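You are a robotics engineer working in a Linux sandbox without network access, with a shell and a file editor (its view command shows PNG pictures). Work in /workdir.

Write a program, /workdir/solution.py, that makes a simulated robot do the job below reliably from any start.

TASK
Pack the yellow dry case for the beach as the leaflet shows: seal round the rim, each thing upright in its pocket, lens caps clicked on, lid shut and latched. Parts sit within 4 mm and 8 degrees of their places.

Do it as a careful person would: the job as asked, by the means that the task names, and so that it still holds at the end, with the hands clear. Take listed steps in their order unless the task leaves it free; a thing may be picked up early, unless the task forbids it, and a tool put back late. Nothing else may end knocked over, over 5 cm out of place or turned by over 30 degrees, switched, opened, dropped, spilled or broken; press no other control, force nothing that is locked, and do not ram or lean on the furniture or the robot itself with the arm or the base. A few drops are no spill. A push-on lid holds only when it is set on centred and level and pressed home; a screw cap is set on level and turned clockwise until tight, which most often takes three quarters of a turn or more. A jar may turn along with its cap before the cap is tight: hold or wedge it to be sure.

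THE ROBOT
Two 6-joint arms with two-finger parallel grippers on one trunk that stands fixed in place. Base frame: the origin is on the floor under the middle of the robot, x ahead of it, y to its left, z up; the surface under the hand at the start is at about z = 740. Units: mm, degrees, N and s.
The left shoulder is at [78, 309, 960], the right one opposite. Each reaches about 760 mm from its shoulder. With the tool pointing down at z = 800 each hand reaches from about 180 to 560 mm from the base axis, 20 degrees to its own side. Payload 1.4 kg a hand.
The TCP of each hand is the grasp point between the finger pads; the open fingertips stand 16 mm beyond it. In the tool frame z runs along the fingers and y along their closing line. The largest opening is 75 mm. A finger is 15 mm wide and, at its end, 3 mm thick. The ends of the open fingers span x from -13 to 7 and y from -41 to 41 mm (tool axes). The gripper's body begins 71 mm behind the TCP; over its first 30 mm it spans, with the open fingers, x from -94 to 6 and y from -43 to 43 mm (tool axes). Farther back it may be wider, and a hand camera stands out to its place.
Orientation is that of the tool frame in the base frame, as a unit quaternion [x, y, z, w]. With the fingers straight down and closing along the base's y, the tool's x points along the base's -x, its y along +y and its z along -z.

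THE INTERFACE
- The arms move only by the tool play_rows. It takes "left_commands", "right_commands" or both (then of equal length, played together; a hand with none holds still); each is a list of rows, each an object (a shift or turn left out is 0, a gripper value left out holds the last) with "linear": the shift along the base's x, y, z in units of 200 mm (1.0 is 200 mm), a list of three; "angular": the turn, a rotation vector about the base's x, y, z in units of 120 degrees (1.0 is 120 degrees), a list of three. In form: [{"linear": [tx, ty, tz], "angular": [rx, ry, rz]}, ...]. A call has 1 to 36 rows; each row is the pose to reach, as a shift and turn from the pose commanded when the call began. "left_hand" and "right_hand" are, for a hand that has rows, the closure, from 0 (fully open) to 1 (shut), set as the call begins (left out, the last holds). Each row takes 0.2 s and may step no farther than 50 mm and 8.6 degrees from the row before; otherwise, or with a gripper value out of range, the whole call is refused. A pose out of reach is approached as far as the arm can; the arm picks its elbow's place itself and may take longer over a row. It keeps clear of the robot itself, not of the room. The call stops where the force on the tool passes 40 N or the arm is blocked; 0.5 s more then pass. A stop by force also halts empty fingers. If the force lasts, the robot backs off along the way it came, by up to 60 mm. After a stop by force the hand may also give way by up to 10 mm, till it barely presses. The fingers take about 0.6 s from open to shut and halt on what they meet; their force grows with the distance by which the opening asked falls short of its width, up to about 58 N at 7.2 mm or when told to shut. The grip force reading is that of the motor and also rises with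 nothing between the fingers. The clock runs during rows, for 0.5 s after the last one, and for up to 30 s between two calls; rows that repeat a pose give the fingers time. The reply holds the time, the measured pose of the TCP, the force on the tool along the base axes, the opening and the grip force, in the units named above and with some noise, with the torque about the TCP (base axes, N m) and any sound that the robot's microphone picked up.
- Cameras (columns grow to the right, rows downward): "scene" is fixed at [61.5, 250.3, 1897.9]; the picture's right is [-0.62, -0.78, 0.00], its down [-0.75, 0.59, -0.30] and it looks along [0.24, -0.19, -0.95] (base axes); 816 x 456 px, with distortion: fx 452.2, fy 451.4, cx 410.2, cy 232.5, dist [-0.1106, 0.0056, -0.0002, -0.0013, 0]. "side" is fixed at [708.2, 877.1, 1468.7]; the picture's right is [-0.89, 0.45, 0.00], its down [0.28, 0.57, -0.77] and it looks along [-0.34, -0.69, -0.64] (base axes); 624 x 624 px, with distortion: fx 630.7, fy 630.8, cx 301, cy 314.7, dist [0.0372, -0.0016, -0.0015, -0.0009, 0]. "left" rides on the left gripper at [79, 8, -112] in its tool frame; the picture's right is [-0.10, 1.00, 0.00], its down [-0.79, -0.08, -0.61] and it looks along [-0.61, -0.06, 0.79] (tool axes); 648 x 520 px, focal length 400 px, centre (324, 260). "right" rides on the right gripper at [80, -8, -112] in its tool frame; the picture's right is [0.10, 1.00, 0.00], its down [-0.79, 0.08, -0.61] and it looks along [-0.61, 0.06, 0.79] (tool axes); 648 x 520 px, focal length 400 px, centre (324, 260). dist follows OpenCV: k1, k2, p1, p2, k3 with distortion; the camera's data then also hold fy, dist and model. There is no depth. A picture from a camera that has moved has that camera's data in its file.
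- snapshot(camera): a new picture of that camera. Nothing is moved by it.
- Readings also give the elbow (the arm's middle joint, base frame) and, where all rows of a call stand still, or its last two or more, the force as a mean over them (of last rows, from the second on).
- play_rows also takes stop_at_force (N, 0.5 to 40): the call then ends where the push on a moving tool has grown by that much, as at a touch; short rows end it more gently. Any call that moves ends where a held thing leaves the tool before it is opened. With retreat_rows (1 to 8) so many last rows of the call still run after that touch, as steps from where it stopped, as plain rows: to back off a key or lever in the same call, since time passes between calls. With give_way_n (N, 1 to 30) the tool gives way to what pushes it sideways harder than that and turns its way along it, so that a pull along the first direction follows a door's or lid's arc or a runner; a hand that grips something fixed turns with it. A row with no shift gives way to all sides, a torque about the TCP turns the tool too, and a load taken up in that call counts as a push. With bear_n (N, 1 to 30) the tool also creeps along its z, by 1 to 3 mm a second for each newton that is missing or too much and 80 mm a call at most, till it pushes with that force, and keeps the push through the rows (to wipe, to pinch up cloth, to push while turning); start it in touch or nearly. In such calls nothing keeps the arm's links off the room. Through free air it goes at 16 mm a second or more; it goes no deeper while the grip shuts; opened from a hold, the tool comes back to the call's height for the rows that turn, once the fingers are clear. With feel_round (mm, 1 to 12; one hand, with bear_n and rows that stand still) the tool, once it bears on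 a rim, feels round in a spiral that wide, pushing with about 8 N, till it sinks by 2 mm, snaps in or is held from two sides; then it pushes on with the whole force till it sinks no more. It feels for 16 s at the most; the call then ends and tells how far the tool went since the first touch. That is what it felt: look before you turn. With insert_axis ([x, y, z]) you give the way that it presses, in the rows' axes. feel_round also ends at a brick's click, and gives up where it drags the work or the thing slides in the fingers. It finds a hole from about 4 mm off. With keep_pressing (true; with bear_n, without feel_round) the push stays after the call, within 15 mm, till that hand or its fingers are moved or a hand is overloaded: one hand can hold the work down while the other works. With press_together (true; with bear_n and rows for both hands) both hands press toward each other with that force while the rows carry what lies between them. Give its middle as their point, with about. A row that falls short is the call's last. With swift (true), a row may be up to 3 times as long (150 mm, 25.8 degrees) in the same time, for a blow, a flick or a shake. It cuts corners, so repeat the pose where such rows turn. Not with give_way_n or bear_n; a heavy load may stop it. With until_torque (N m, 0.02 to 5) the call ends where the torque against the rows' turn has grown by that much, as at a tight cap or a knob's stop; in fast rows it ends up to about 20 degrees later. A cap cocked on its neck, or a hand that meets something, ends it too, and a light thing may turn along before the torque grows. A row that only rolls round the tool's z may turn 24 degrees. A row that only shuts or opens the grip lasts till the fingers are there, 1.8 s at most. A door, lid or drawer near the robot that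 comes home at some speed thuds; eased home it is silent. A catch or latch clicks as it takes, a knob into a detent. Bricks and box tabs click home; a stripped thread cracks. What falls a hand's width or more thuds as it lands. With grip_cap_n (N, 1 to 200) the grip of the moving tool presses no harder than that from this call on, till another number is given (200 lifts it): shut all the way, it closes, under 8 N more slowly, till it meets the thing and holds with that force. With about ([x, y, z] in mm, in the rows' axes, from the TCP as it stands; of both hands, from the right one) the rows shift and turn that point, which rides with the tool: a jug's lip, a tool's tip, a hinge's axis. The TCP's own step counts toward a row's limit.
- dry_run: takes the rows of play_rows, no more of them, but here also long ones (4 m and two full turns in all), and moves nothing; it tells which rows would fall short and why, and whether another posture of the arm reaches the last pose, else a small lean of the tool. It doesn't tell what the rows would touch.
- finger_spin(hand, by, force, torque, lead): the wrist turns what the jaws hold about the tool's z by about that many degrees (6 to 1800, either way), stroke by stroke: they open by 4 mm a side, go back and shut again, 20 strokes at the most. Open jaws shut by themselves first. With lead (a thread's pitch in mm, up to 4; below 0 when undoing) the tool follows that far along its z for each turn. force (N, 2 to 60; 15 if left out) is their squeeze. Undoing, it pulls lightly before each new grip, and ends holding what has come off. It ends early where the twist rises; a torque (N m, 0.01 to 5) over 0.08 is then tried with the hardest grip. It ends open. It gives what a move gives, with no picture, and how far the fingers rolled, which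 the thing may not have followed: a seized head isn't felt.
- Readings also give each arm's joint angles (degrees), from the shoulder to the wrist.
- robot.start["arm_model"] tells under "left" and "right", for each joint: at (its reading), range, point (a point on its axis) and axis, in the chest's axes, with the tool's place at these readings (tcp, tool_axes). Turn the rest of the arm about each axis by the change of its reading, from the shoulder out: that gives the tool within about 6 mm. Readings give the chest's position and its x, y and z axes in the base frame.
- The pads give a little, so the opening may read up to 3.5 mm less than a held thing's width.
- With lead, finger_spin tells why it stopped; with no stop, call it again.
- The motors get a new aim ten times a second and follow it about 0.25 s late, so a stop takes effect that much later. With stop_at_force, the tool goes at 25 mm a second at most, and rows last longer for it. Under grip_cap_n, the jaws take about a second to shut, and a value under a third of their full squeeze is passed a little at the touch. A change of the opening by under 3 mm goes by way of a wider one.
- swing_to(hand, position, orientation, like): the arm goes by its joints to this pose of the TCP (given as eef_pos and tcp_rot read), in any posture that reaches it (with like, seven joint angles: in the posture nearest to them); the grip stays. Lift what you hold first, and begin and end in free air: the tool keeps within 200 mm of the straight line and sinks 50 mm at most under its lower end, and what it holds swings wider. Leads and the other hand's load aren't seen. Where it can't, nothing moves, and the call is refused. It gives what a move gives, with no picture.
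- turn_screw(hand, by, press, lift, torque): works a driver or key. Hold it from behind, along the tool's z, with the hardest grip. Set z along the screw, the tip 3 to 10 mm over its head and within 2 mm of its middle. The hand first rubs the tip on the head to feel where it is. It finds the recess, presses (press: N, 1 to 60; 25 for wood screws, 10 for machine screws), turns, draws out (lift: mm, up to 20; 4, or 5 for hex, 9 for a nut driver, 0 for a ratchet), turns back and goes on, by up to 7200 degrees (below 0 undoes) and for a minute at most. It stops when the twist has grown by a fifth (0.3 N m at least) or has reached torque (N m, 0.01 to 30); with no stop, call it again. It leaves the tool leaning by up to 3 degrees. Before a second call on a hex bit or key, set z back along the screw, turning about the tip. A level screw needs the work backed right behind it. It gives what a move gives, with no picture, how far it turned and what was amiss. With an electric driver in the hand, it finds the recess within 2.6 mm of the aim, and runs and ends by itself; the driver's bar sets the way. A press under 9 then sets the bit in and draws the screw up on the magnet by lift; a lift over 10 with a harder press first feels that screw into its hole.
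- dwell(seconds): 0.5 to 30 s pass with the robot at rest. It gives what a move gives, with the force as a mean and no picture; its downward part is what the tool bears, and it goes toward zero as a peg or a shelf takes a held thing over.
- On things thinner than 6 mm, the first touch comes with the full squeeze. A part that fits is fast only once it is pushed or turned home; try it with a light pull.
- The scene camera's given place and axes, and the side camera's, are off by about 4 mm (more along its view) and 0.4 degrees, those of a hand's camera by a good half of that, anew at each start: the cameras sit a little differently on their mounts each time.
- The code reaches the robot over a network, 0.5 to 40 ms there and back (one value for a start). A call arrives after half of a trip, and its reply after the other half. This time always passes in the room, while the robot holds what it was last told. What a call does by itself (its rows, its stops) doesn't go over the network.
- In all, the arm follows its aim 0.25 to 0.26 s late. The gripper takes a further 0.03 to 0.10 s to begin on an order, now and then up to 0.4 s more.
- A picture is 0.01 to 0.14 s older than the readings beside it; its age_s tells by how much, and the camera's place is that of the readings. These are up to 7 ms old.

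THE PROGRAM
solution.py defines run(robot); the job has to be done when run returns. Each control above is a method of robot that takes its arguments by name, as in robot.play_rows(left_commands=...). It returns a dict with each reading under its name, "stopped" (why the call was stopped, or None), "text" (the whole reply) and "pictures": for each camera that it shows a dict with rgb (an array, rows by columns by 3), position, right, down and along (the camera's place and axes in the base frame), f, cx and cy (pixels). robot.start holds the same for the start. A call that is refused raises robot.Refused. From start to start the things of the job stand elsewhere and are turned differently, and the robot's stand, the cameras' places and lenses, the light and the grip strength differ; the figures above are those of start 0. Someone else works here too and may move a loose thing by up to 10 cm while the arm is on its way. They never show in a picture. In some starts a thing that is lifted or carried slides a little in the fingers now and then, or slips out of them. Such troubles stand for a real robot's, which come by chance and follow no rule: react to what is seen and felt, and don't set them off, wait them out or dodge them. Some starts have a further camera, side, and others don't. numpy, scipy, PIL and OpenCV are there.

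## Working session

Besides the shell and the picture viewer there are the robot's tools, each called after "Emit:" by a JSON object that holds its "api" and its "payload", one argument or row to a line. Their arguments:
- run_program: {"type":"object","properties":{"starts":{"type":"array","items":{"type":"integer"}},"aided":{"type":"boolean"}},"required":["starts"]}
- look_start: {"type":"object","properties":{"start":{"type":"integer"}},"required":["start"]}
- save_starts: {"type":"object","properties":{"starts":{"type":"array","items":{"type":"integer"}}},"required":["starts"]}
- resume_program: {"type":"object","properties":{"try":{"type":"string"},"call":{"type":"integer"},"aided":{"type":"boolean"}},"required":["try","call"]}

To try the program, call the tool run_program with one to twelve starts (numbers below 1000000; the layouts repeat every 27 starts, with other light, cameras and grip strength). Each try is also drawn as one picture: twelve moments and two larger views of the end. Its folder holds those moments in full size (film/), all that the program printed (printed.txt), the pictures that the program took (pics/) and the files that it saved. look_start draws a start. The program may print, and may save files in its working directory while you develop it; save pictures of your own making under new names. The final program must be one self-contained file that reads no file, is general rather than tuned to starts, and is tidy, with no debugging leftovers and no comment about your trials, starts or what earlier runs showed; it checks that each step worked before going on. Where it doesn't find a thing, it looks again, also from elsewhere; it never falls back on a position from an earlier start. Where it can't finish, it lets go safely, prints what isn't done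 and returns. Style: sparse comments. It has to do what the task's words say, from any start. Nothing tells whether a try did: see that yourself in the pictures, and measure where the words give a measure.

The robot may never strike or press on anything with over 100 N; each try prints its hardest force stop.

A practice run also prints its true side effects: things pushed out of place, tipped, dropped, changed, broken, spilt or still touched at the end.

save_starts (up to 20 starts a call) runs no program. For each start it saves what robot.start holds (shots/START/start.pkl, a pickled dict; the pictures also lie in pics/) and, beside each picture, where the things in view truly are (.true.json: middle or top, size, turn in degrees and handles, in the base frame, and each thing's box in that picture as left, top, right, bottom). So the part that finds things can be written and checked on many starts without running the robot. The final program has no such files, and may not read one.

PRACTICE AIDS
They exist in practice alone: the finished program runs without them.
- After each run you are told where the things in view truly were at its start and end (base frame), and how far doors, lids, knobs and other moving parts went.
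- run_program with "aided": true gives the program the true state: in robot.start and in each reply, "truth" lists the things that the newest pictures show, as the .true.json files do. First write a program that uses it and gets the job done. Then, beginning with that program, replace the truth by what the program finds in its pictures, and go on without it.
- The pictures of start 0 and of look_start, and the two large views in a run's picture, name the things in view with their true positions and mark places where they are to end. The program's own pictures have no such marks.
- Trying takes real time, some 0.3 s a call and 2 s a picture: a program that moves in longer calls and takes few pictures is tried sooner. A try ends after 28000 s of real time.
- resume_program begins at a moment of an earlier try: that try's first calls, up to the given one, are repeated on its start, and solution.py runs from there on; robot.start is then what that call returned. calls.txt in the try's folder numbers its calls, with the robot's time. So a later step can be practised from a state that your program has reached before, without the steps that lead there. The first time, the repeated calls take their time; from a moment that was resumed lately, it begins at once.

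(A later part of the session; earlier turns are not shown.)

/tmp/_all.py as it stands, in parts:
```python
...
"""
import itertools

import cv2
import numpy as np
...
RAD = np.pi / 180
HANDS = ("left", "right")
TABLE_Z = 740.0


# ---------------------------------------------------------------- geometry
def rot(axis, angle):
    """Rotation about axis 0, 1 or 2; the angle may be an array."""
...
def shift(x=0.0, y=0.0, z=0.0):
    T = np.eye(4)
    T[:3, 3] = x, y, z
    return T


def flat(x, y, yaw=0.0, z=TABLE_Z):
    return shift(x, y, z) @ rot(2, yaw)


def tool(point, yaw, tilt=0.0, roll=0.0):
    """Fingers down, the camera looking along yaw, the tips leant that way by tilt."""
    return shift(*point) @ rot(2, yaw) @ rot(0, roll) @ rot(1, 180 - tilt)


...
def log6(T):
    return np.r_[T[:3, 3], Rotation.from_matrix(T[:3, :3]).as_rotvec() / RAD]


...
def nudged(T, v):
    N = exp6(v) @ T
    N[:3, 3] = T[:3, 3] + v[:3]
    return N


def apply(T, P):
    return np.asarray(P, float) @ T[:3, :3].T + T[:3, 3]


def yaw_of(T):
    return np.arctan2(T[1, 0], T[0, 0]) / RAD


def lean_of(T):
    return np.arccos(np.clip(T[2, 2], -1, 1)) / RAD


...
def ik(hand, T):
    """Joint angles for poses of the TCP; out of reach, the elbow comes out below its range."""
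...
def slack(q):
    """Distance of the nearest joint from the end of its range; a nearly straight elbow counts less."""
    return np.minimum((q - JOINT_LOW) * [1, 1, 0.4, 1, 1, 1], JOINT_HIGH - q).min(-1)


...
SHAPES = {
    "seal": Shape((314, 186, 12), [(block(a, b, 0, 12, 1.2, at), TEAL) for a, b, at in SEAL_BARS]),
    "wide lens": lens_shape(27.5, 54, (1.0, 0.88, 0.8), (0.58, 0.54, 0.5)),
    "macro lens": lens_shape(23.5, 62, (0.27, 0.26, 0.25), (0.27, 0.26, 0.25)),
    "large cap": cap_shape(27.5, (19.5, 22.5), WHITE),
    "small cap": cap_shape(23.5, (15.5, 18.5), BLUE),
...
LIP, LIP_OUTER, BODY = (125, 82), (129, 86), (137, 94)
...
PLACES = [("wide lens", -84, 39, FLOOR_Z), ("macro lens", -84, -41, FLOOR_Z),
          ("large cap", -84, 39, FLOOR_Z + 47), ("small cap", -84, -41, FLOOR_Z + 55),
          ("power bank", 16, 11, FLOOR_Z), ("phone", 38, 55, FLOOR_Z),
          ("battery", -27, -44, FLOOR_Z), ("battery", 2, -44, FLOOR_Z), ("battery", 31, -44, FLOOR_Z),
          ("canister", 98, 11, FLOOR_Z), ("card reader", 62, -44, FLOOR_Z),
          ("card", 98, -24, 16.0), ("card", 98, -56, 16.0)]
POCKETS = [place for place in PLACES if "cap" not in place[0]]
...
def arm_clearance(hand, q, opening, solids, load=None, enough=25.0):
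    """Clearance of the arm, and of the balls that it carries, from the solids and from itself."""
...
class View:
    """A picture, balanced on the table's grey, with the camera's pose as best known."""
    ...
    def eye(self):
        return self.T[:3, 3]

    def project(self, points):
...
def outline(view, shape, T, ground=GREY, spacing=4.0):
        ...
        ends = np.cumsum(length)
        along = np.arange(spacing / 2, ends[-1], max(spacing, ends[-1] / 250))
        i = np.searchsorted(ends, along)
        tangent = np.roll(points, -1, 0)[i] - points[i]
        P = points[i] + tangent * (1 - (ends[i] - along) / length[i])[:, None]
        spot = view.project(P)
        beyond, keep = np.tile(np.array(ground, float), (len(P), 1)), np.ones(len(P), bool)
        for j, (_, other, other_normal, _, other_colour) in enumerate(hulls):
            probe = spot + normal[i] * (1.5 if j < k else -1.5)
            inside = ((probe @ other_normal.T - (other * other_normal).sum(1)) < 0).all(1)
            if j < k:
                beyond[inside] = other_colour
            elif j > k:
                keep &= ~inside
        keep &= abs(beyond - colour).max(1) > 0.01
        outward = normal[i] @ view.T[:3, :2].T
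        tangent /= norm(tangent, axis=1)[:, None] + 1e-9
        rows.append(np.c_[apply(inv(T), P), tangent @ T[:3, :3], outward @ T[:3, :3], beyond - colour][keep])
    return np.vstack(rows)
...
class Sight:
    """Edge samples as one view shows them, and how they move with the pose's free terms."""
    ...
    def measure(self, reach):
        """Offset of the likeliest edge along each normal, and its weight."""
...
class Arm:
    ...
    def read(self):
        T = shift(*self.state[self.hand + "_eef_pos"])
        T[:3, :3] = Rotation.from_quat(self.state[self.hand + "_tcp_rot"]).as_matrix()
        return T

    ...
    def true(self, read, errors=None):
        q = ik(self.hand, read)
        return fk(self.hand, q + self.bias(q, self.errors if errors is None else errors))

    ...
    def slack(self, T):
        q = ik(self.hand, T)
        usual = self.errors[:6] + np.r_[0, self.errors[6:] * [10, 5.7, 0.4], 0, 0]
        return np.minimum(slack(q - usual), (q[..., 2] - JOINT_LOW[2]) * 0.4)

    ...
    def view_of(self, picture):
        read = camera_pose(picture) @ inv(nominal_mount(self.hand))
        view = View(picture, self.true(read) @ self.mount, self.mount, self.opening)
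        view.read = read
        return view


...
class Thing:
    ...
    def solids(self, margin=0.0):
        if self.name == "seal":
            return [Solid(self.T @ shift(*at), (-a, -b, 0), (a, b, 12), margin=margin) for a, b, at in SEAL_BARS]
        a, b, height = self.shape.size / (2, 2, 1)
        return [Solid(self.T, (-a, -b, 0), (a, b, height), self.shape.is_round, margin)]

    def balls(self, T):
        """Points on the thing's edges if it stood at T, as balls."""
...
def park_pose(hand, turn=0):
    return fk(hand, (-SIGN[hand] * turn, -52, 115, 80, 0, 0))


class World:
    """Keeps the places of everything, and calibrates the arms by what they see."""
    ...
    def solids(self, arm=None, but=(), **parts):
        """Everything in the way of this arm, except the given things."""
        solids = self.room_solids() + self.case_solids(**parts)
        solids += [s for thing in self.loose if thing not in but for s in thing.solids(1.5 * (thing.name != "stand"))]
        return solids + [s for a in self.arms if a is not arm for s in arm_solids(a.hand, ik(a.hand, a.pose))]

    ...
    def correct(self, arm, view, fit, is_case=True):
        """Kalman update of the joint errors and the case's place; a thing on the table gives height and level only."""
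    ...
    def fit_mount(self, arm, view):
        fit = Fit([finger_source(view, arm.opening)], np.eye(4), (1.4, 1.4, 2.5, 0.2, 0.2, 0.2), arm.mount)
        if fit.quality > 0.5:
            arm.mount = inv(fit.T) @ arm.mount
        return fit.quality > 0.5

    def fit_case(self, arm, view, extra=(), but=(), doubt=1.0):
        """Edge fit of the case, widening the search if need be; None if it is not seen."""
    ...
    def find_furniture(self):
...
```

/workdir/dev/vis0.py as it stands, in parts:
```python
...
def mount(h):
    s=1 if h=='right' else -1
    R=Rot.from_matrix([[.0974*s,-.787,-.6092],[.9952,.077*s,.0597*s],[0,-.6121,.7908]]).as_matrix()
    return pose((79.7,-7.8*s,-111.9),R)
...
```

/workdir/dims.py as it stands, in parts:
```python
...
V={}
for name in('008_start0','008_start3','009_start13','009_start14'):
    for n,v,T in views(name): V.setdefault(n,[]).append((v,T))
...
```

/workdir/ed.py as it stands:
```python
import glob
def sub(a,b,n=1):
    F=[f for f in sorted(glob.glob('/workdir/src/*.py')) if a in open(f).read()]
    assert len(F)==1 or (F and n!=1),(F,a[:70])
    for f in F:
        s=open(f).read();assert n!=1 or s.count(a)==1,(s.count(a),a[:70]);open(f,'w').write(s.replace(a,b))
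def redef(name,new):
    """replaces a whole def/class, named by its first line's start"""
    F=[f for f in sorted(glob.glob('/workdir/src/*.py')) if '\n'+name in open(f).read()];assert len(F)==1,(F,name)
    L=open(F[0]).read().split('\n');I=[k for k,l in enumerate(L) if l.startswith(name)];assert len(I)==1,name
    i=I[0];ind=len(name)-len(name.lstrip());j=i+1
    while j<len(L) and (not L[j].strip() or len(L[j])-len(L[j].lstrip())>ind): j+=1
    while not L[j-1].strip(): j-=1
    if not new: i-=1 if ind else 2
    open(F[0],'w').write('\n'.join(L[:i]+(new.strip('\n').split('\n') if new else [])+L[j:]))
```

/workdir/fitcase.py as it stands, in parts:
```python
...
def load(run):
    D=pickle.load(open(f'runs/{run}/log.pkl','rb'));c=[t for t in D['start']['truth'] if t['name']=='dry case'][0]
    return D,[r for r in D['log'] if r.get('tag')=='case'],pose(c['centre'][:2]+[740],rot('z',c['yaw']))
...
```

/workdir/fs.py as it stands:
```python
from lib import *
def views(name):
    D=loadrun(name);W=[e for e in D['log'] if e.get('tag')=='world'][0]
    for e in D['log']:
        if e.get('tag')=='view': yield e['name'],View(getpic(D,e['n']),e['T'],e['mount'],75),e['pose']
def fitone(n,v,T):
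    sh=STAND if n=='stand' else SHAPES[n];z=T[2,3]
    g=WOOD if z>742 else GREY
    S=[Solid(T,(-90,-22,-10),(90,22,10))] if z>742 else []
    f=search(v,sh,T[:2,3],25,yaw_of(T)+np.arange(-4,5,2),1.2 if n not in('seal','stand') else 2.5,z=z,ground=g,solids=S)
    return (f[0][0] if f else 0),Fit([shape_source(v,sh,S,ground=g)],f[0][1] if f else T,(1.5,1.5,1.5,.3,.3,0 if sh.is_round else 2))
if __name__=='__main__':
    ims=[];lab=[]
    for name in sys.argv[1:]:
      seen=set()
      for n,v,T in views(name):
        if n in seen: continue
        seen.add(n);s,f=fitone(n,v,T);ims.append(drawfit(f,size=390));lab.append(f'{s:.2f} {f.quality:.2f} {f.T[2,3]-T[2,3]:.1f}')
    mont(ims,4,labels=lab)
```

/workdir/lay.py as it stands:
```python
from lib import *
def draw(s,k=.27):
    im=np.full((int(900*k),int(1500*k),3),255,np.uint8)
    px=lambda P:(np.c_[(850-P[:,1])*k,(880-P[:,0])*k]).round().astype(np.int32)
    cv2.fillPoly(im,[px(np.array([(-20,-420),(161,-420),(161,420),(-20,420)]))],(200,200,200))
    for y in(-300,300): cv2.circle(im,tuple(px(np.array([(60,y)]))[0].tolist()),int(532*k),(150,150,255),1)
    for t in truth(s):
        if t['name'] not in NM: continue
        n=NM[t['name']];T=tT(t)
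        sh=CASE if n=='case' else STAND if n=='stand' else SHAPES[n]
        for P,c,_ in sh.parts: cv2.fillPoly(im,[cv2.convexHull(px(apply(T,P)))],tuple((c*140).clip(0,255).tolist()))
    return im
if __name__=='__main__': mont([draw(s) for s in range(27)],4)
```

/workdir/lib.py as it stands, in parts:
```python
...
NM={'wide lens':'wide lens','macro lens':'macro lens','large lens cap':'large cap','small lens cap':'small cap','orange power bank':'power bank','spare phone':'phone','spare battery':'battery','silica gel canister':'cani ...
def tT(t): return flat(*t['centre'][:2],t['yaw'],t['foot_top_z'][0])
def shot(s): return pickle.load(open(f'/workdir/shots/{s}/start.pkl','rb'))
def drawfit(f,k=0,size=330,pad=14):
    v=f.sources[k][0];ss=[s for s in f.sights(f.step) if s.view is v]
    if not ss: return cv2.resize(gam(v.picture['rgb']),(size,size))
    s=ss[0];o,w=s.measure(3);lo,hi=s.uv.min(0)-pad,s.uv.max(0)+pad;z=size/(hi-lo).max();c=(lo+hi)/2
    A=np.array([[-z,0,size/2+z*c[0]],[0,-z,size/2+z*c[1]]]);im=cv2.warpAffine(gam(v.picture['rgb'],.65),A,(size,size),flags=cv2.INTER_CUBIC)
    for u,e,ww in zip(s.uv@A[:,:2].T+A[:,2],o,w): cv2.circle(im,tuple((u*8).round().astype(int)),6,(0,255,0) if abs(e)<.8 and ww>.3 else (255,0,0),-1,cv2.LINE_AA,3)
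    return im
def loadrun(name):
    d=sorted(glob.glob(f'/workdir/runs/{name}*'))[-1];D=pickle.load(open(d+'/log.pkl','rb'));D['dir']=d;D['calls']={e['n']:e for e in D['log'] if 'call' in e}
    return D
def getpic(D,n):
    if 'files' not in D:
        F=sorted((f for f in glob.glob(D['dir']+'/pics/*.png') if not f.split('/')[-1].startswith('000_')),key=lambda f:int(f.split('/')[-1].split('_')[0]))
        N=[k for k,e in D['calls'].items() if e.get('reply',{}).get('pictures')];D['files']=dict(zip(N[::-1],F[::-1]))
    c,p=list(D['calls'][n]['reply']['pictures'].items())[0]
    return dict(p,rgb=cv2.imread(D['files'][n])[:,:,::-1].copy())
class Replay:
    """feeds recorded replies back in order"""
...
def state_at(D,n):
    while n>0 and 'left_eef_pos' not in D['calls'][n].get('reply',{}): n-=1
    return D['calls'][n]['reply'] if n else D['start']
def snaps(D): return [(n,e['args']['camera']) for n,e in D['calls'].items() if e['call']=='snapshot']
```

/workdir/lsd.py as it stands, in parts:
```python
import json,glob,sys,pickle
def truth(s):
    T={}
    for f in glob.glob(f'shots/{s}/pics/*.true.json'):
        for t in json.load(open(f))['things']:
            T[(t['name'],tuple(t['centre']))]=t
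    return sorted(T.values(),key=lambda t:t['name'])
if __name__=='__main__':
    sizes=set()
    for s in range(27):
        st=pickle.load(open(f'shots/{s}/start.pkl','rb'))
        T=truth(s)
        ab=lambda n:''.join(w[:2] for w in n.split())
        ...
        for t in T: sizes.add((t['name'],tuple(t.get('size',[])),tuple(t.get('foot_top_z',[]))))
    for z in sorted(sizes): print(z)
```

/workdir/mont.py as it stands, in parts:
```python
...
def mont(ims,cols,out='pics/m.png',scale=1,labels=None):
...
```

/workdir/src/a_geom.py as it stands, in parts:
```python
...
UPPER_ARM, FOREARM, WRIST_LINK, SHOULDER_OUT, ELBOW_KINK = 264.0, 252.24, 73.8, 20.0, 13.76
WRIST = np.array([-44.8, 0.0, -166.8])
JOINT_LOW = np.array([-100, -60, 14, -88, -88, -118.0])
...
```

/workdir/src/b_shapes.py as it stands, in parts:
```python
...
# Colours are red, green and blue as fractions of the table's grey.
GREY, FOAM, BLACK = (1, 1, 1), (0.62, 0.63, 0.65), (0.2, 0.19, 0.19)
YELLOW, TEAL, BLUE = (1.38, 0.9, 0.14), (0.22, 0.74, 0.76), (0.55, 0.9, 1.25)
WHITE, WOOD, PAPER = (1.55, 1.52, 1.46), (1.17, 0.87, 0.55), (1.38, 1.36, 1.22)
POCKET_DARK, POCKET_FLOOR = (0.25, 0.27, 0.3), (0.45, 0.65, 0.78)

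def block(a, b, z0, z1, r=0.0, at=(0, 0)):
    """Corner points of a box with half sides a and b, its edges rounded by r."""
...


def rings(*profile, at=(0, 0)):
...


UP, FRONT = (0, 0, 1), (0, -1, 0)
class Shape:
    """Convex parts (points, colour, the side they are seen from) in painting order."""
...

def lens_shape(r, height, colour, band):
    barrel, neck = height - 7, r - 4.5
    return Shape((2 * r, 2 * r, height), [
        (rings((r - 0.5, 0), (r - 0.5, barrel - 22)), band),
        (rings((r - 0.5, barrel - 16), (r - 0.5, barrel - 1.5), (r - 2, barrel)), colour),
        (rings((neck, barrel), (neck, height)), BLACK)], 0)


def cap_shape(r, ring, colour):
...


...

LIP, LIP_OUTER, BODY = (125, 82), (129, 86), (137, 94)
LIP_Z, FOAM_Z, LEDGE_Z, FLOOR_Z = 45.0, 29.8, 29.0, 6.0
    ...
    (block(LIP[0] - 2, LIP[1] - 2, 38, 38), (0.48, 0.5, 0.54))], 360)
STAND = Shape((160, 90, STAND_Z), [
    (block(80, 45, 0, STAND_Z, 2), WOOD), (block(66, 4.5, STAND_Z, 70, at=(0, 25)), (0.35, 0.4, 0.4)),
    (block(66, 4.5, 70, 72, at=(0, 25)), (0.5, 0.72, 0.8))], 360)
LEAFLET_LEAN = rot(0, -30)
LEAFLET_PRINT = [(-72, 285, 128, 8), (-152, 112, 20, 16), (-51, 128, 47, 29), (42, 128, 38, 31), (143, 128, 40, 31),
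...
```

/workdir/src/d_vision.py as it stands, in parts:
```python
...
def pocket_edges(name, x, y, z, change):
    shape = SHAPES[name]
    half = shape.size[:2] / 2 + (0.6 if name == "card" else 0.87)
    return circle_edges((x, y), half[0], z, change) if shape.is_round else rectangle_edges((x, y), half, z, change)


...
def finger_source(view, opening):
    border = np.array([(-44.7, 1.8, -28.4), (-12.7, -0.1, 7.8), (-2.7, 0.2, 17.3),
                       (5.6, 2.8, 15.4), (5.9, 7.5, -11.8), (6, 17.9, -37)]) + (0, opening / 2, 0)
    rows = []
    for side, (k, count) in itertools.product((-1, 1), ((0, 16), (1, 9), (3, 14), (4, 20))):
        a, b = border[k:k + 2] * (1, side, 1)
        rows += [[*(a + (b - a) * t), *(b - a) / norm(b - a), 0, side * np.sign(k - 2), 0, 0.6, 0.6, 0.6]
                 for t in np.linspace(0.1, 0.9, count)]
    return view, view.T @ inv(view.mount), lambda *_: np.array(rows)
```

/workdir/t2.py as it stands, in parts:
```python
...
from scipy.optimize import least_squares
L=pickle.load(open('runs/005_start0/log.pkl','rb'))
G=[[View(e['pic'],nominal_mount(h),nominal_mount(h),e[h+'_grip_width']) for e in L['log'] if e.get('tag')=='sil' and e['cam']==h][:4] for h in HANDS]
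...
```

```bash
cd /workdir; cat > casedim.py <<'E'
import lib
from lib import *
from scipy.optimize import least_squares
def collect():
    S=[]
    L=pickle.load(open('runs/005_start0/log.pkl','rb'))
    class R: start=L['start']
    w=World(R);w.case=flat(398,46,-91.3);E0={'left':[.9,.42,1.18,-1.03,-.96,-1.17,0,0,0],'right':[-.78,.59,.68,.08,.05,4.71,0,0,0]}
    for a in w.arms:
        h=a.hand;a.errors=np.array(E0[h]);w.fit_mount(a,a.view_of(L['start']['pictures'][h]));O=[]
        for e in L['log']:
            if e.get('tag')=='case' and e['cam']==h:
                v=a.view_of(e['pic']);f=w.fit_case(a,v,doubt=2)
                if f and f.quality>.75: O.append((v,f))
        S.append((a,O,w.case))
    for name in('008_start3','009_start13','009_start14'):
        w=World(Replay(loadrun(name)));w.find_furniture();D=w.robot.D;first=min(e['n'] for e in D['log'] if e.get('tag')=='view')
        for a in w.arms:
            w.fit_mount(a,a.view_of(D['start']['pictures'][a.hand]));O=[]
            for n,c in snaps(D):
                if c==a.hand and n<first:
                    w.state.update(state_at(D,n));v=a.view_of(getpic(D,n));f=w.fit_case(a,v,doubt=5);O.append((View(v.picture,v.T,v.mount,75),f));O[-1][0].read=v.read;T=v.T;w.correct(a,v,f);v.T=T
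            S.append((a,O,w.case))
    return S
S=collect()
for a,O,C in S:
    sd=np.array([.8,.8,1,2,2,3,.03,.08,.4,10,10,2,1,1,1,.05]);m=np.zeros(16);m[7:9]=.14,.2
    def res(x):
        p=x*sd+m;out=[]
        for v,f in O:
            Z=inv(v.T)@f.T@shift(z=30);Z[:3,3]*=1+p[-1]
            out.append(log6(inv(nudged(C,np.r_[p[9:11],30,0,0,p[11]]))@a.true(v.read,p[:9])@shift(*p[12:15])@a.mount@Z))
        return np.r_[(np.array(out)/[.8,.8,.8,.15,.15,.15]).ravel(),x]
    r=least_squares(res,np.zeros(16));print(a.hand,len(O),'scale %.4f +- %.4f'%(1+r.x[-1]*.05,.05*inv(r.jac.T@r.jac)[-1,-1]**.5),r.x[12:15])
# per edge family: outward offset and height offset
G={}
for a,O,C in S:
    for _,f in O:
        v,fr,ed=f.sources[0];E=ed(v,f.T);s=Sight(v,E,f.T,f.T,np.eye(6)[:3]);o,wt=s.measure(4)
        for e,r,oo,ww in zip(E,s.rate,o,wt):
            big=abs(e[0])>LIP[0]-.5 or abs(e[1])>LIP[1]-.5
            k=('rim',round(e[2],1),'xy'[abs(e[7])>.5 and 1 or 0],round(e[:3]@e[6:9],1)) if big else (min(POCKETS,key=lambda p:(abs(e[:2]-p[1:3])-SHAPES[p[0]].size[:2]/2).max())[:3],round(e[2],1))
            G.setdefault(k,[]).append((r[0],r[1],r[2],r[0]*e[6],r[1]*e[7],oo,ww))
for k in sorted(G,key=str):
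    A=np.array(G[k]);x=np.zeros(5)
    for i in range(8):
        W=A[:,6]/(1+((A[:,5]-A[:,:5]@x)/(2 if i<4 else 1))**2)**2;x=np.linalg.solve(A[:,:5].T@(A[:,:5]*W[:,None])+np.eye(5),A[:,:5].T@(W*A[:,5]))
    print(str(k).replace('np.float64',''),len(A),round(W.mean(),2),'dxyz',x[:3],'grow',x[3:])
E
python3 casedim.py
```

```text
left 24 scale 1.0028 +- 0.0024 [ 1.14 -0.4   0.36]
right 24 scale 1.0046 +- 0.0023 [ 1.4   0.11 -0.2 ]
left 5 scale 1.0070 +- 0.0043 [1.03 0.38 0.39]
right 5 scale 0.9901 +- 0.0055 [-0.04  0.61 -0.54]
left 5 scale 1.0058 +- 0.0041 [ 1.28 -0.38  1.39]
right 5 scale 1.0051 +- 0.0043 [0.13 1.08 0.57]
left 5 scale 1.0041 +- 0.0042 [ 1.14 -0.93  0.39]
right 5 scale 1.0042 +- 0.0037 [0.4  0.78 0.14]
('rim', (0.9), 'x', (137.0)) 116 0.94 dxyz [ 0.02  0.   -0.35] grow [-0.06  0.  ]
('rim', (0.9), 'y', (94.0)) 294 0.82 dxyz [-0.  -0.  -0.1] grow [0. 0.]
('rim', (28.4), 'x', (137.0)) 382 0.91 dxyz [-0.03  0.    0.11] grow [-0.04  0.  ]
('rim', (28.4), 'y', (94.0)) 335 0.88 dxyz [ 0.   -0.01  0.29] grow [0.   0.01]
('rim', (29.8), 'x', (125.0)) 2032 0.89 dxyz [-0.04 -0.   -0.06] grow [0.09 0.  ]
('rim', (29.8), 'y', (82.0)) 3504 0.88 dxyz [ 0.   -0.03 -0.05] grow [0.   0.05]
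('rim', (45.0), 'x', (125.0)) 421 0.95 dxyz [-0.02  0.   -0.13] grow [0.01 0.  ]
('rim', (45.0), 'y', (82.0)) 1275 0.97 dxyz [ 0.    0.02 -0.24] grow [0.   0.04]
(('battery', -27, -44), (29.8)) 2519 0.93 dxyz [-0.01  0.04  0.01] grow [0.04 0.  ]
(('battery', -27, -44), (6.3)) 279 0.83 dxyz [ 0.07  0.12 -0.09] grow [0.05 0.01]
(('battery', 2, -44), (29.8)) 2579 0.94 dxyz [-0.01  0.05 -0.  ] grow [0.03 0.01]
(('battery', 2, -44), (6.3)) 286 0.85 dxyz [ 0.07  0.18 -0.14] grow [ 0.07 -0.03]
(('battery', 31, -44), (29.8)) 2484 0.95 dxyz [-0.01  0.05 -0.01] grow [0.03 0.01]
(('battery', 31, -44), (6.3)) 268 0.81 dxyz [ 0.08  0.19 -0.19] grow [ 0.07 -0.04]
(('canister', 98, 11), (29.8)) 1655 0.94 dxyz [-0.03  0.01  0.03] grow [-0.02 -0.05]
(('canister', 98, 11), (6.3)) 123 0.7 dxyz [ 0.07 -0.03 -0.04] grow [-0.05  0.04]
(('card reader', 62, -44), (29.8)) 1637 0.96 dxyz [-0.03  0.06  0.02] grow [ 0.02 -0.02]
(('card reader', 62, -44), (6.3)) 118 0.59 dxyz [ 0.13  0.18 -0.25] grow [0.06 0.02]
(('card', 98, -24), (29.8)) 1022 0.95 dxyz [-0.05  0.01  0.04] grow [ 0.24 -0.03]
(('card', 98, -56), (29.8)) 909 0.93 dxyz [-0.03  0.04  0.05] grow [ 0.26 -0.03]
(('macro lens', -84, -41), (29.8)) 2901 0.8 dxyz [0.04 0.04 0.01] grow [ 0.02 -0.01]
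(('macro lens', -84, -41), (6.3)) 510 0.96 dxyz [0.03 0.11 0.06] grow [-0.04 -0.07]
(('phone', 38, 55), (29.8)) 6347 0.92 dxyz [ 0.02 -0.05  0.05] grow [-0.08 -0.02]
(('phone', 38, 55), (6.3)) 277 0.92 dxyz [ 0.09  0.11 -0.33] grow [0.17 0.11]
(('power bank', 16, 11), (29.8)) 5564 0.87 dxyz [-0.   -0.01 -0.01] grow [0.01 0.04]
(('power bank', 16, 11), (6.3)) 946 0.92 dxyz [ 0.11  0.1  -0.18] grow [0.05 0.07]
(('wide lens', -84, 39), (29.8)) 3735 0.75 dxyz [ 0.04 -0.04 -0.01] grow [ 0.01 -0.04]
(('wide lens', -84, 39), (6.3)) 700 0.97 dxyz [0.03 0.08 0.07] grow [-0.07 -0.14]
```

```bash
cd /workdir; python3 - <<'E'
from ed import *
sub('WRIST = np.array([-44.8, 0.0, -166.8])','WRIST = np.array([-44.0, 0.0, -166.5])')
sub(']) + (0, opening / 2, 0)\n    rows',']) + (0.8, opening / 2, 0)\n    rows')
s=open('src/b_shapes.py').read()
a=s.index('def lens_shape');b=s.index('LIP, LIP_OUTER')
s=s[:a]+'''def cap_shape(r, colour):
    return Shape((2 * r, 2 * r, 13), [
        (rings((r - 0.2, 0), (r - 0.2, 11.4), (r - 1.6, 13)), (0.26, 0.25, 0.24)),
        (rings((r - 4.9, 13)), colour, UP), (rings((r - 7.3, 13)), (0.26, 0.25, 0.24), UP)], 0)


SEAL_BARS = ([(2.9, 88, (x, 0)) for x in (-132.6, 132.6)] + [(131, 2.9, (0, y)) for y in (-89.6, 89.6)]
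             + [(11.5, 8.4, (x, 0)) for x in (-145, 145)])

SHAPES = {
    "seal": Shape((314, 186, 12), [(block(a, b, 0.2, 11.8, 1, at), TEAL) for a, b, at in SEAL_BARS]),
    "wide lens": Shape((55, 55, 54), [
        (rings((27.2, 0), (27.7, 1), (27.7, 7.2)), CHARCOAL), (rings((27.7, 7.2), (27.7, 26.6)), SILVER),
        (rings((27.7, 26.6), (27.7, 41.2)), CHARCOAL), (rings((27.7, 41.2), (27.7, 43), (24.7, 46.5)), SILVER),
        (rings((22.6, 46.5), (22.6, 52.8)), SILVER), (rings((22.6, 52.8)), BLACK, UP)], 0),
    "macro lens": Shape((47, 47, 62), [(rings((23.1, 0), (23.6, 1), (23.6, 53.7), (21, 55)), CHARCOAL),
                                       (rings((18.9, 55), (18.9, 61)), CHARCOAL)], 0),
    "large cap": cap_shape(27.5, WHITE),
    "small cap": cap_shape(23.5, BLUE),
    "power bank": Shape((94, 21, 58), [(block(46.5, 10.2, 0.4, 57.3, 3.6), (1.25, 0.47, 0.2))]),
    "phone": Shape((132, 9, 66), [(block(65.2, 4.1, 0.5, 65, 2.7), (0.42, 0.62, 0.68)),
                                  (block(62.5, 0, 3, 62.3, at=(0, -4.1)), (0.2, 0.16, 0.12), FRONT)], 360),
    "battery": Shape((18, 36, 52), [
        (block(8.5, 17.5, 0.3, 51.6, 1), (0.5, 0.5, 0.52)),
        *[(block(0, 16.8, 40.5, 51, at=(8.5 * s, 0)), BLUE, (s, 0, 0)) for s in (-1, 1)],
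        (block(8.3, 17.3, 50.6, 51.5), BLUE, UP)]),
    "canister": Shape((24, 24, 46), [(rings((11.6, 0), (12, 0.5), (12, 44.3), (11.6, 44.8)), (1.2, 1.16, 1.08)),
                                     (rings((11.8, 44.6)), WHITE, UP)], 0),
    "card reader": Shape((13, 26, 46), [(block(6.4, 12.7, 0.1, 45.8, 3), (1.1, 0.3, 0.28))]),
    "card": Shape((24, 2.2, 32), [(block(11.8, 1, 0, 32, 0.5), (0.3, 0.38, 0.66)),
                                  (block(10, 0, 9, 30, at=(0, -1)), (1.2, 1.17, 1.1), FRONT)], 360),
    "stand": Shape((160, 90, 18), [
        (block(80, 45, 0, 18, 2), WOOD), (block(65, 4, 18, 69, at=(0, 25)), (0.35, 0.4, 0.4)),
        (block(65, 4, 69, 71, at=(0, 25)), (0.42, 0.62, 0.68))], 360),
}

'''+s[b:]
a=s.index('STAND = Shape');b=s.index('LEAFLET_LEAN =');s=s[:a]+s[b:]
s=s.replace("POCKET_DARK, POCKET_FLOOR =","SILVER, CHARCOAL = (0.95, 0.88, 0.82), (0.3, 0.29, 0.28)\nPOCKET_DARK, POCKET_FLOOR =")
open('src/b_shapes.py','w').write(s)
sub('(0.6 if name == "card" else 0.87)','(0.87, 0.57 if name == "card" else 0.87)')
E
sed -i "s/sh=STAND if n=='stand' else SHAPES\[n\]/sh=SHAPES[n]/; s/yield e\['name'\],View(getpic(D,e\['n'\]),e\['T'\]/yield e['name'],View(getpic(D,e['n']),shift(z=2.4)@e['T']/" fs.py; sed -i "s/STAND if n=='stand' else //" lay.py
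cat > t.py <<'E'
from fs import *
V={}
for name in('008_start0','008_start3','009_start13','009_start14'):
    for n,v,T in views(name): V.setdefault(n,[]).append((v,T))
K=[k for k in SHAPES if k not in('seal','stand','phone','card')]
for n in V:
    F=[fitone(n,v,T) for v,T in V[n]][:12];cols={}
    for (s,f),(v,T) in zip(F,V[n]):
        if f.quality<.55: continue
        lab=np.full(v.image.shape[:2],255,np.uint8);e=apply(inv(f.T),v.eye)
        for k,(P,c,sd) in enumerate(SHAPES[n].parts):
            if sd is None or (e-P[0])@sd>0: cv2.fillConvexPoly(lab,cv2.convexHull(v.project(apply(f.T,P)).round().astype(np.int32)),k)
        for k in np.unique(lab)[:-1]: cols.setdefault(int(k),[]).append(np.median(v.image[lab==k],0))
    print(n,' '.join('%d/%d'%(s*100,f.quality*100) for s,f in F));print('   ',[np.median(cols[k],0).astype(float).round(2).tolist() for k in sorted(cols)][:1 if n=='seal' else 9])
    if n in K:
        R=sorted([(round(s+f.quality,2),round(s,2),k) for k in K if k!=n for v,T in V[n][:4] for s,f in [fitone(k,v,T)]])[-2:];print('    rivals',[(float(a),b,c) for a,b,c in R])
E
python3 t.py
```

```text
wide lens 82/80 70/75 82/60 81/81 72/82 87/85 75/86 48/16
    [[0.23, 0.21, 0.18], [0.6, 0.57, 0.54], [0.23, 0.2, 0.18], [0.75, 0.68, 0.65], [0.68, 0.61, 0.56], [0.26, 0.25, 0.23]]
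    rivals [(1.14, 0.7, 'macro lens'), (1.18, 0.73, 'macro lens')]
macro lens 84/71 88/80 72/64 82/73 72/82 71/70 80/80 67/76
    [[0.24, 0.23, 0.22], [0.22, 0.2, 0.19]]
    rivals [(0.89, 0.71, 'wide lens'), (1.09, 0.79, 'wide lens')]
seal 75/93 83/92 71/93 80/91 73/85 83/95 82/94 69/92
    [[0.16, 0.49, 0.51]]
large cap 87/96 90/94 91/93 89/97 89/96 94/98 90/95 90/97
    [[0.16, 0.15, 0.13], [1.21, 1.15, 1.09], [0.18, 0.16, 0.15]]
    rivals [(1.04, 0.74, 'macro lens'), (1.06, 0.79, 'wide lens')]
small cap 79/92 94/97 92/95 91/94 91/95 87/88 88/95 91/96
    [[0.16, 0.15, 0.15], [0.42, 0.7, 0.94], [0.16, 0.14, 0.13]]
    rivals [(0.93, 0.76, 'wide lens'), (0.96, 0.68, 'large cap')]
phone 90/74 88/66 91/66 92/71 91/60 82/72 93/60 92/72
    [[0.38, 0.52, 0.57], [0.24, 0.16, 0.07]]
card 86/92 85/92 84/93 87/98 75/85 74/42 81/96 84/96 78/76 75/91 81/78 75/95
    [[0.45, 0.47, 0.49], [0.75, 0.68, 0.65]]
power bank 91/87 91/85 93/92 93/90 83/77 95/94 93/96 84/85
    [[1.14, 0.53, 0.26]]
    rivals [(1.04, 0.81, 'card reader'), (1.17, 0.76, 'card reader')]
battery 93/55 83/49 87/48 90/54 93/62 90/55 89/54 84/69 86/62 93/54 91/77 76/58
    [[0.41, 0.41, 0.42], [0.47, 0.64, 0.78], [0.46, 0.58, 0.71], [0.44, 0.82, 1.18]]
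    rivals [(0.52, 0.48, 'wide lens'), (0.54, 0.48, 'macro lens')]
card reader 95/92 86/83 85/82 89/89 81/88 93/77 88/86 87/84
    [[0.85, 0.31, 0.32]]
    rivals [(0.7, 0.46, 'canister'), (0.78, 0.61, 'power bank')]
canister 71/80 71/89 69/87 65/88 78/84 85/93 64/75 58/79
    [[0.94, 0.89, 0.83], [1.77, 1.75, 1.68]]
    rivals [(0.51, 0.4, 'wide lens'), (0.57, 0.47, 'wide lens')]
stand 87/84 86/79 86/85 79/73
    [[0.96, 0.72, 0.49], [0.23, 0.16, 0.07], [0.43, 0.64, 0.7]]
```

```bash
cd /workdir; python3 - <<'E'
from ed import *
sub("(0.95, 0.88, 0.82), (0.3, 0.29, 0.28)","(0.7, 0.64, 0.6), (0.24, 0.22, 0.2)")
sub("(0.26, 0.25, 0.24)","BLACK",0)
sub("(0.2, 0.19, 0.19)","(0.17, 0.16, 0.15)")
sub("(0.22, 0.74, 0.76), (0.55, 0.9, 1.25)","(0.19, 0.58, 0.6), (0.44, 0.78, 1.1)")
sub("(1.55, 1.52, 1.46), (1.17, 0.87, 0.55)","(1.6, 1.57, 1.5), (1.0, 0.75, 0.5)")
sub("(1.25, 0.47, 0.2)","(1.2, 0.55, 0.27)")
sub("(0.42, 0.62, 0.68)","(0.4, 0.58, 0.63)",0)
sub("(0.2, 0.16, 0.12), FRONT","(0.22, 0.17, 0.12), FRONT")
sub("(0.35, 0.4, 0.4)","(0.28, 0.28, 0.25)")
sub("(0.5, 0.5, 0.52)","(0.42, 0.42, 0.43)")
sub("at=(8.5 * s, 0)), BLUE","at=(8.5 * s, 0)), (0.38, 0.58, 0.76)")
sub("(1.1, 0.3, 0.28)","(0.92, 0.31, 0.32)")
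sub("(1.2, 1.16, 1.08)","(1.0, 0.95, 0.88)")
sub("(1.2, 1.17, 1.1)","(0.9, 0.85, 0.8)")
E
cat > t.py <<'E'
from fs import *
V={}
for name in('008_start3','009_start13'):
    for n,v,T in views(name): V.setdefault(n,[]).append((v,T))
mont([drawfit(fitone(n,v,T)[1],size=310) for n,k in(('battery',6),('phone',4)) for v,T in V[n][:k]],5)
E
python3 t.py
```

```text
(no output)
```

View /workdir/pics/m.png

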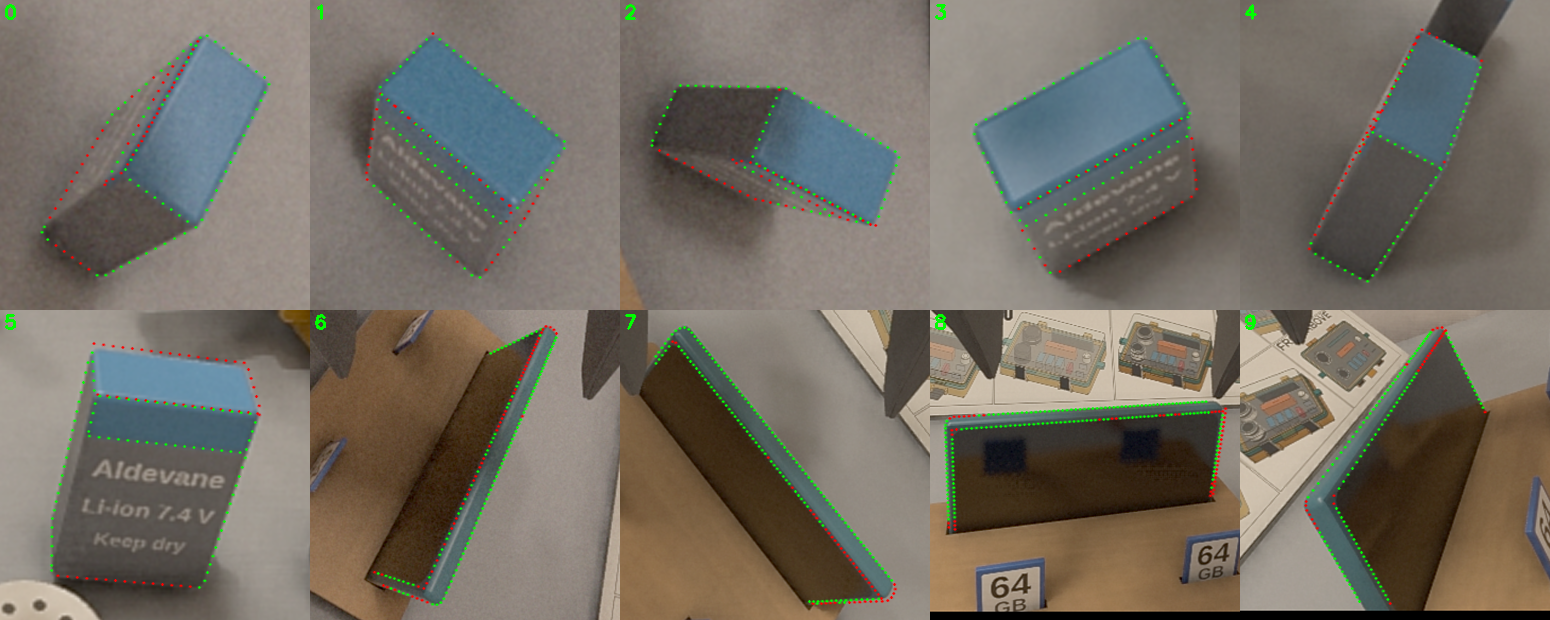

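```bash
cd /workdir; python3 - <<'E'
from ed import *
sub('''            probe = spot + normal[i] * (1.5 if j < k else -1.5)
            inside = ((probe @ other_normal.T - (other * other_normal).sum(1)) < 0).all(1)
''','''            probe = spot + normal[i] * np.reshape([1.5] if j < k else [-1.5, 0.5], (-1, 1, 1))
            inside = ((probe @ other_normal.T - (other * other_normal).sum(1)) < 0).all(2).any(0)
''')
E
cat > src/g_grasp.py <<'E'


# ---------------------------------------------------------------- choosing grasps

def way_out(poses, distance):
    """The poses drawn back, midway between straight up and along the fingers."""
    out = UP - poses[..., :3, 2]
    moved = poses.copy()
    moved[..., :3, 3] += distance * out / norm(out, axis=-1, keepdims=True)
    return moved


def grasps_of(name):
    """Tool poses in the thing's frame, with the width between the pads and a cost."""
    shape, rows = SHAPES[name], []
    faces = (0, 90) if name in ("battery", "card reader") else (0, 180) if shape.turn == 360 else (0,)
    depths = (-5.5,) if "cap" in name else (11, 6) if "lens" in name else (-2, -6) if name == "card" else (8, 2, -4)
    for face, (rank, depth), tilt in itertools.product(faces, enumerate(depths), range(-45, 76, 5)):
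        length, width = shape.size[:2][::-1 if face == 90 else 1]
        low = max(16 * np.cos(tilt * RAD) + x * np.sin(tilt * RAD) for x in (7, -6))
        for along in (0, -15, -30, -45, 20) if length > 60 else (0,):
            G = rot(2, face) @ tool((along, 0, shape.height - depth - 16 + low), 0, tilt)
            if abs(along) < length / 2 - 5 and Thing(name, None).balls(inv(G))[:, 2].min() > -46:
                cost = (tilt / 32) ** 2 + 0.5 * rank ** 2 + (along / 22) ** 2 + 0.3 * (width > length)
                rows.append((G, width, cost))
    return tuple(np.array(column) for column in zip(*rows))


def turns_of(shape):
    return rot(2, np.arange(0, 360, shape.turn or 15))


def pose_costs(arm, poses, openings, solids, rise, enough=7.0):
    """What it costs to work at each pose and to leave it; infinite where the arm cannot."""
    flat_poses = poses.reshape(-1, 4, 4)
    openings = np.broadcast_to(openings, poses.shape[:-2]).ravel()
    stations = [flat_poses, way_out(flat_poses, 20), way_out(flat_poses, HOVER), shift(z=rise) @ flat_poses]
    free = np.min([arm.slack(P) for P in stations], 0)
    room = np.where(free > 2.5, enough, -1.0)
    for P in stations:
        for opening in np.unique(openings):
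            k = np.flatnonzero((room > 0.5) & (openings == opening))
            if len(k):
                room[k] = np.minimum(room[k], arm_clearance(arm.hand, ik(arm.hand, P[k]), opening, solids, None, enough))
    cost = (np.maximum(14 - free, 0) / 9) ** 2 + ((enough - room) / 5.5) ** 2
    return np.where(room > 0.5, cost, np.inf).reshape(poses.shape[:-2])


class Hold:
    """One way for one arm to take a thing and set it down again."""

    def __init__(self, arm, G, width, cost, take, give):
        self.arm, self.G, self.width, self.cost, self.take, self.give = arm, G, width, cost, take, give


def grasp_costs(arm, name, T, solids, spare, rise, leans=(0,)):
    """For each grasp of a thing at T: the least cost, and the turn of the thing's frame that gives it."""
    G, widths, _ = grasps_of(name)
    top = shift(z=SHAPES[name].height / 3)
    turns = turns_of(SHAPES[name])
    variants = np.vstack([top @ rot(0, lean) @ inv(top) @ turns for lean in leans])
    cost = pose_costs(arm, T @ variants[:, None] @ G, np.minimum(widths + spare, 75), solids, rise)
    cost += np.repeat([(2 + abs(lean)) * (lean != 0) for lean in leans], len(turns))[:, None]
    return cost.min(0), variants[cost.argmin(0)]
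E
python3 - <<'E'
from ed import *
sub('TABLE_Z = 740.0\n','TABLE_Z = 740.0\nHOVER = 55.0\n')
sub('import itertools\n','import itertools\nfrom functools import lru_cache\n')
sub('def grasps_of','@lru_cache\ndef grasps_of')
E
cat > mkw.py <<'E'
from lib import *
import os
def world(s):
    class R: start=shot(s)
    w=World(R)
    for a in w.arms:
        P=park_pose(a.hand);w.state[a.hand+'_eef_pos']=P[:3,3];w.state[a.hand+'_tcp_rot']=Rotation.from_matrix(P[:3,:3]).as_quat()
    for t in truth(s):
        n=NM.get(t['name'])
        if n=='case': w.case=tT(t)
        elif n and n!='stand': w.loose.append(Thing(n,tT(t)))
        if n=='phone': w.loose.append(Thing('stand',tT(t)@shift(0,-25,-6)))
    LF=[(553,-248,-94),(744,-379,-93),(690,-308,-94),(680,-187,-99),(702,-153,-97),(741,-301,-93),(670,-210,-97),(693,-332,-91),(656,-192,-90),(749,-232,-96),(693,-425,-90),(629,-383,-87),(760,-204,-96),(658,-393,-83),(598,-305,-99),(630,-367,-87),(758,-228,-96),(633,-179,-92),(650,-283,-95),(584,-219,-86),(580,-320,-86),(682,-322,-93),(650,-205,-86),(718,-164,-97),(681,-236,-104),(693,-276,-80),(742,-364,-92)]
    w.leaflet=flat(*LF[s]);w.wall_y=min(-520,min(t.T[1,3] for t in w.loose)-235)
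    return w
E
cat > t.py <<'E'
from mkw import *
for s in range(27):
    w=world(s);w.sealed=True;w.loose=[t for t in w.loose if t.name!='seal'];out=[];t0=time.time()
    for pl in PLACES:
        n=pl[0];c=[t for t in w.loose if t.name==n]
        if not c: out.append(n+'?');continue
        th=c[0];G,W,C=grasps_of(n);R=[];PQ=[]
        L=(0,-3,3,-6,6,-10,10,-15,15,-20,20) if n in('phone','card') else (0,)
        tl=lambda k:round(np.degrees(np.arctan2(-G[k][2,0],-G[k][2,2])))
        for a in w.arms:
            S=w.solids(a,[th]);p,pv=grasp_costs(a,n,th.T,S,12,20,L);q,qv=grasp_costs(a,n,w.case@shift(*pl[1:]),S,4,32,L)
            k=(p+q+C).argmin();R.append(((p+q+C)[k],a.hand[0],tl(k),round(lean_of(pv[k])),round(lean_of(qv[k]))))
            PQ.append([f'{a.hand[0]}{tl(k)}/{lean_of(v[k]):.0f}' if np.isfinite(x[k]) else '' for x,v in((p,pv),(q,qv)) for k in[(x+C).argmin()]])
        r=min(R)
        if r[0]>4.5: out.append(f'{n.split()[-1][:4]}:{r[0]:.1f}{r[1]}{r[2]}/{r[3]}/{r[4]}'.replace('infl-45/0/0','')+(f'[{PQ[0][0]}{PQ[1][0]}>{PQ[0][1]}{PQ[1][1]}]' if r[0]>6.5 else ''))
        w.loose.remove(th);w.filled.append(pl)
    print(s,round(time.time()-t0),' '.join(out))
E
python3 t.py
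```

```text
0 8 
1 3 phon:19.2r-25/10/3[r0/6>l-25/0r-35/0] batt:[>l10/0r20/0]
2 5 
3 4 bank:[l60/0r0/0>l15/0] phon:25.6l45/20/0[l45/20r20/0>l30/0] card:14.2l35/10/0[l-20/10r10/0>l30/0] card:19.6l35/15/0[l60/6r0/0>l25/0]
4 5 phon:5.0r50/0/0
5 4 
6 6 phon:5.1l50/0/0
7 4 
8 5 
9 4 bank:7.9l55/0/0[l60/0r0/0>l-10/0] phon:5.0l50/0/0 card:24.2r-15/20/0[l55/6r-5/10>l10/0r-15/0]
10 4 phon:21.0r-5/6/10[r-15/0>l45/0r-35/3]
11 6 
12 3 phon:31.6r50/20/3[r-10/20>l-20/0r55/0] card:13.7r30/10/0[r-15/10>l15/0r20/0] card:13.2r20/10/0[r-5/10>l10/0r10/0]
13 6 
14 6 
15 5 
16 3 phon:29.0r-35/15/6[r-15/15>l-25/0r65/0] card:6.8r30/3/0[r-15/3>l10/0r15/0]
17 7 
18 5 
19 4 bank:[l-25/0r0/0>l0/0] card?
20 6 batt:[>l0/0r0/0]
21 4 phon:20.1r-5/15/0[r-20/0>l-25/0r30/0]
22 6 bank:[r0/0>l0/0r35/0]
23 3 phon:28.7l60/15/0[l65/15r-15/6>l-20/0r50/15]
24 4 phon:12.9r-40/0/6[l70/10r-5/0>l-15/0r-45/3]
25 5 phon:7.9l55/0/0[l55/0r0/0>l-15/0r60/0]
26 4 lens:[>l0/0r30/0] phon:19.5r-20/15/0[r-10/15>l35/0r-20/0] card:7.9r-25/3/0[r-25/3>l25/0r5/0] card:8.9r15/6/0[r-5/6>l15/0r0/0]
```

```bash
cd /workdir; cat > t.py <<'E'
from mkw import *
for s,n in((1,'battery'),(20,'battery'),(26,'macro lens')):
    w=world(s);w.sealed=True;i=[p[0] for p in PLACES].index(n);gone=[p[0] for p in PLACES[:i]]+['seal'];w.filled=PLACES[:i];w.loose=[t for t in w.loose if t.name not in gone]
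    th=max([t for t in w.loose if t.name==n],key=lambda t:t.T[0,3]);print(s,th.T[:2,3],yaw_of(th.T),'in case',apply(inv(w.case),th.T[:3,3]))
    G,W,C=grasps_of(n);tl=lambda k:round(np.degrees(np.arctan2(-G[k][2,0],-G[k][2,2])))
    for lid in (122,92):
      w.lid=lid
      for a in w.arms:
        S=w.solids(a,[th]);o=[]
        for lean in(0,-10,10,-20,20):
          for tw in ((0,-12,12,-24,24) if n=='battery' else (0,)):
            P=th.T@(rot(2,tw)@turns_of(th.shape))[:,None]@G;ax=np.cross(P[...,:3,1],UP)
            P=np.array([nudged(p,np.r_[0,0,0,x*lean]) for p,x in zip(P.reshape(-1,4,4),ax.reshape(-1,3))]);WW=np.tile(W,len(P)//len(W))
            ok=np.flatnonzero(a.slack(P)>2.5);r=[(arm_clearance(a.hand,ik(a.hand,P[k]),WW[k]+12,S)[0],tl(k%len(W))) for k in ok]
            if r and max(r)[0]>-4: o.append(f'l{lean}t{tw}:{max(r)[0]:.0f}@{max(r)[1]}')
        print(' ',lid,a.hand,' '.join(o))
E
python3 t.py
```

```text
1 [ 736. -115.] -14.0 in case [165. 219.   0.]
  122 left 
  122 right l-10t-24:-0@65 l10t24:-1@55 l-20t-12:2@65 l-20t-24:-1@65 l20t12:-4@50 l20t24:4@55
  92 left 
  92 right l0t24:0@60 l-10t-24:5@60 l10t24:8@55 l-20t-12:7@60 l-20t-24:0@55 l20t0:-3@50 l20t12:9@50 l20t24:15@55
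20 [558. -64.] 63.0 in case [124.61 190.77   0.  ]
  122 left 
  122 right l0t0:-2@65 l0t12:-2@65 l-10t0:-4@65 l-10t12:-4@65 l-10t24:-3@60 l10t0:-4@65 l10t12:-4@65 l10t24:-3@-20 l-20t0:-4@65 l-20t12:-4@65 l-20t24:-4@60 l20t0:-3@60 l20t24:-2@-20
  92 left 
  92 right l0t0:-3@20 l0t-12:-2@20 l0t12:-2@35 l0t-24:1@20 l0t24:2@25 l10t0:4@25 l10t-12:3@25 l10t12:2@35 l10t-24:8@20 l10t24:-3@-20 l20t0:2@60 l20t-12:1@45 l20t-24:-3@35 l20t24:-0@20
26 [678. 194.] -24.0 in case [-147.66  192.61    0.  ]
  122 left l0t0:-3@65 l-10t0:4@-45 l10t0:-3@65 l-20t0:8@-25 l20t0:2@60
  122 right 
  92 left l0t0:2@45 l-10t0:10@60 l10t0:-1@65 l-20t0:8@30 l20t0:2@65
  92 right 
```

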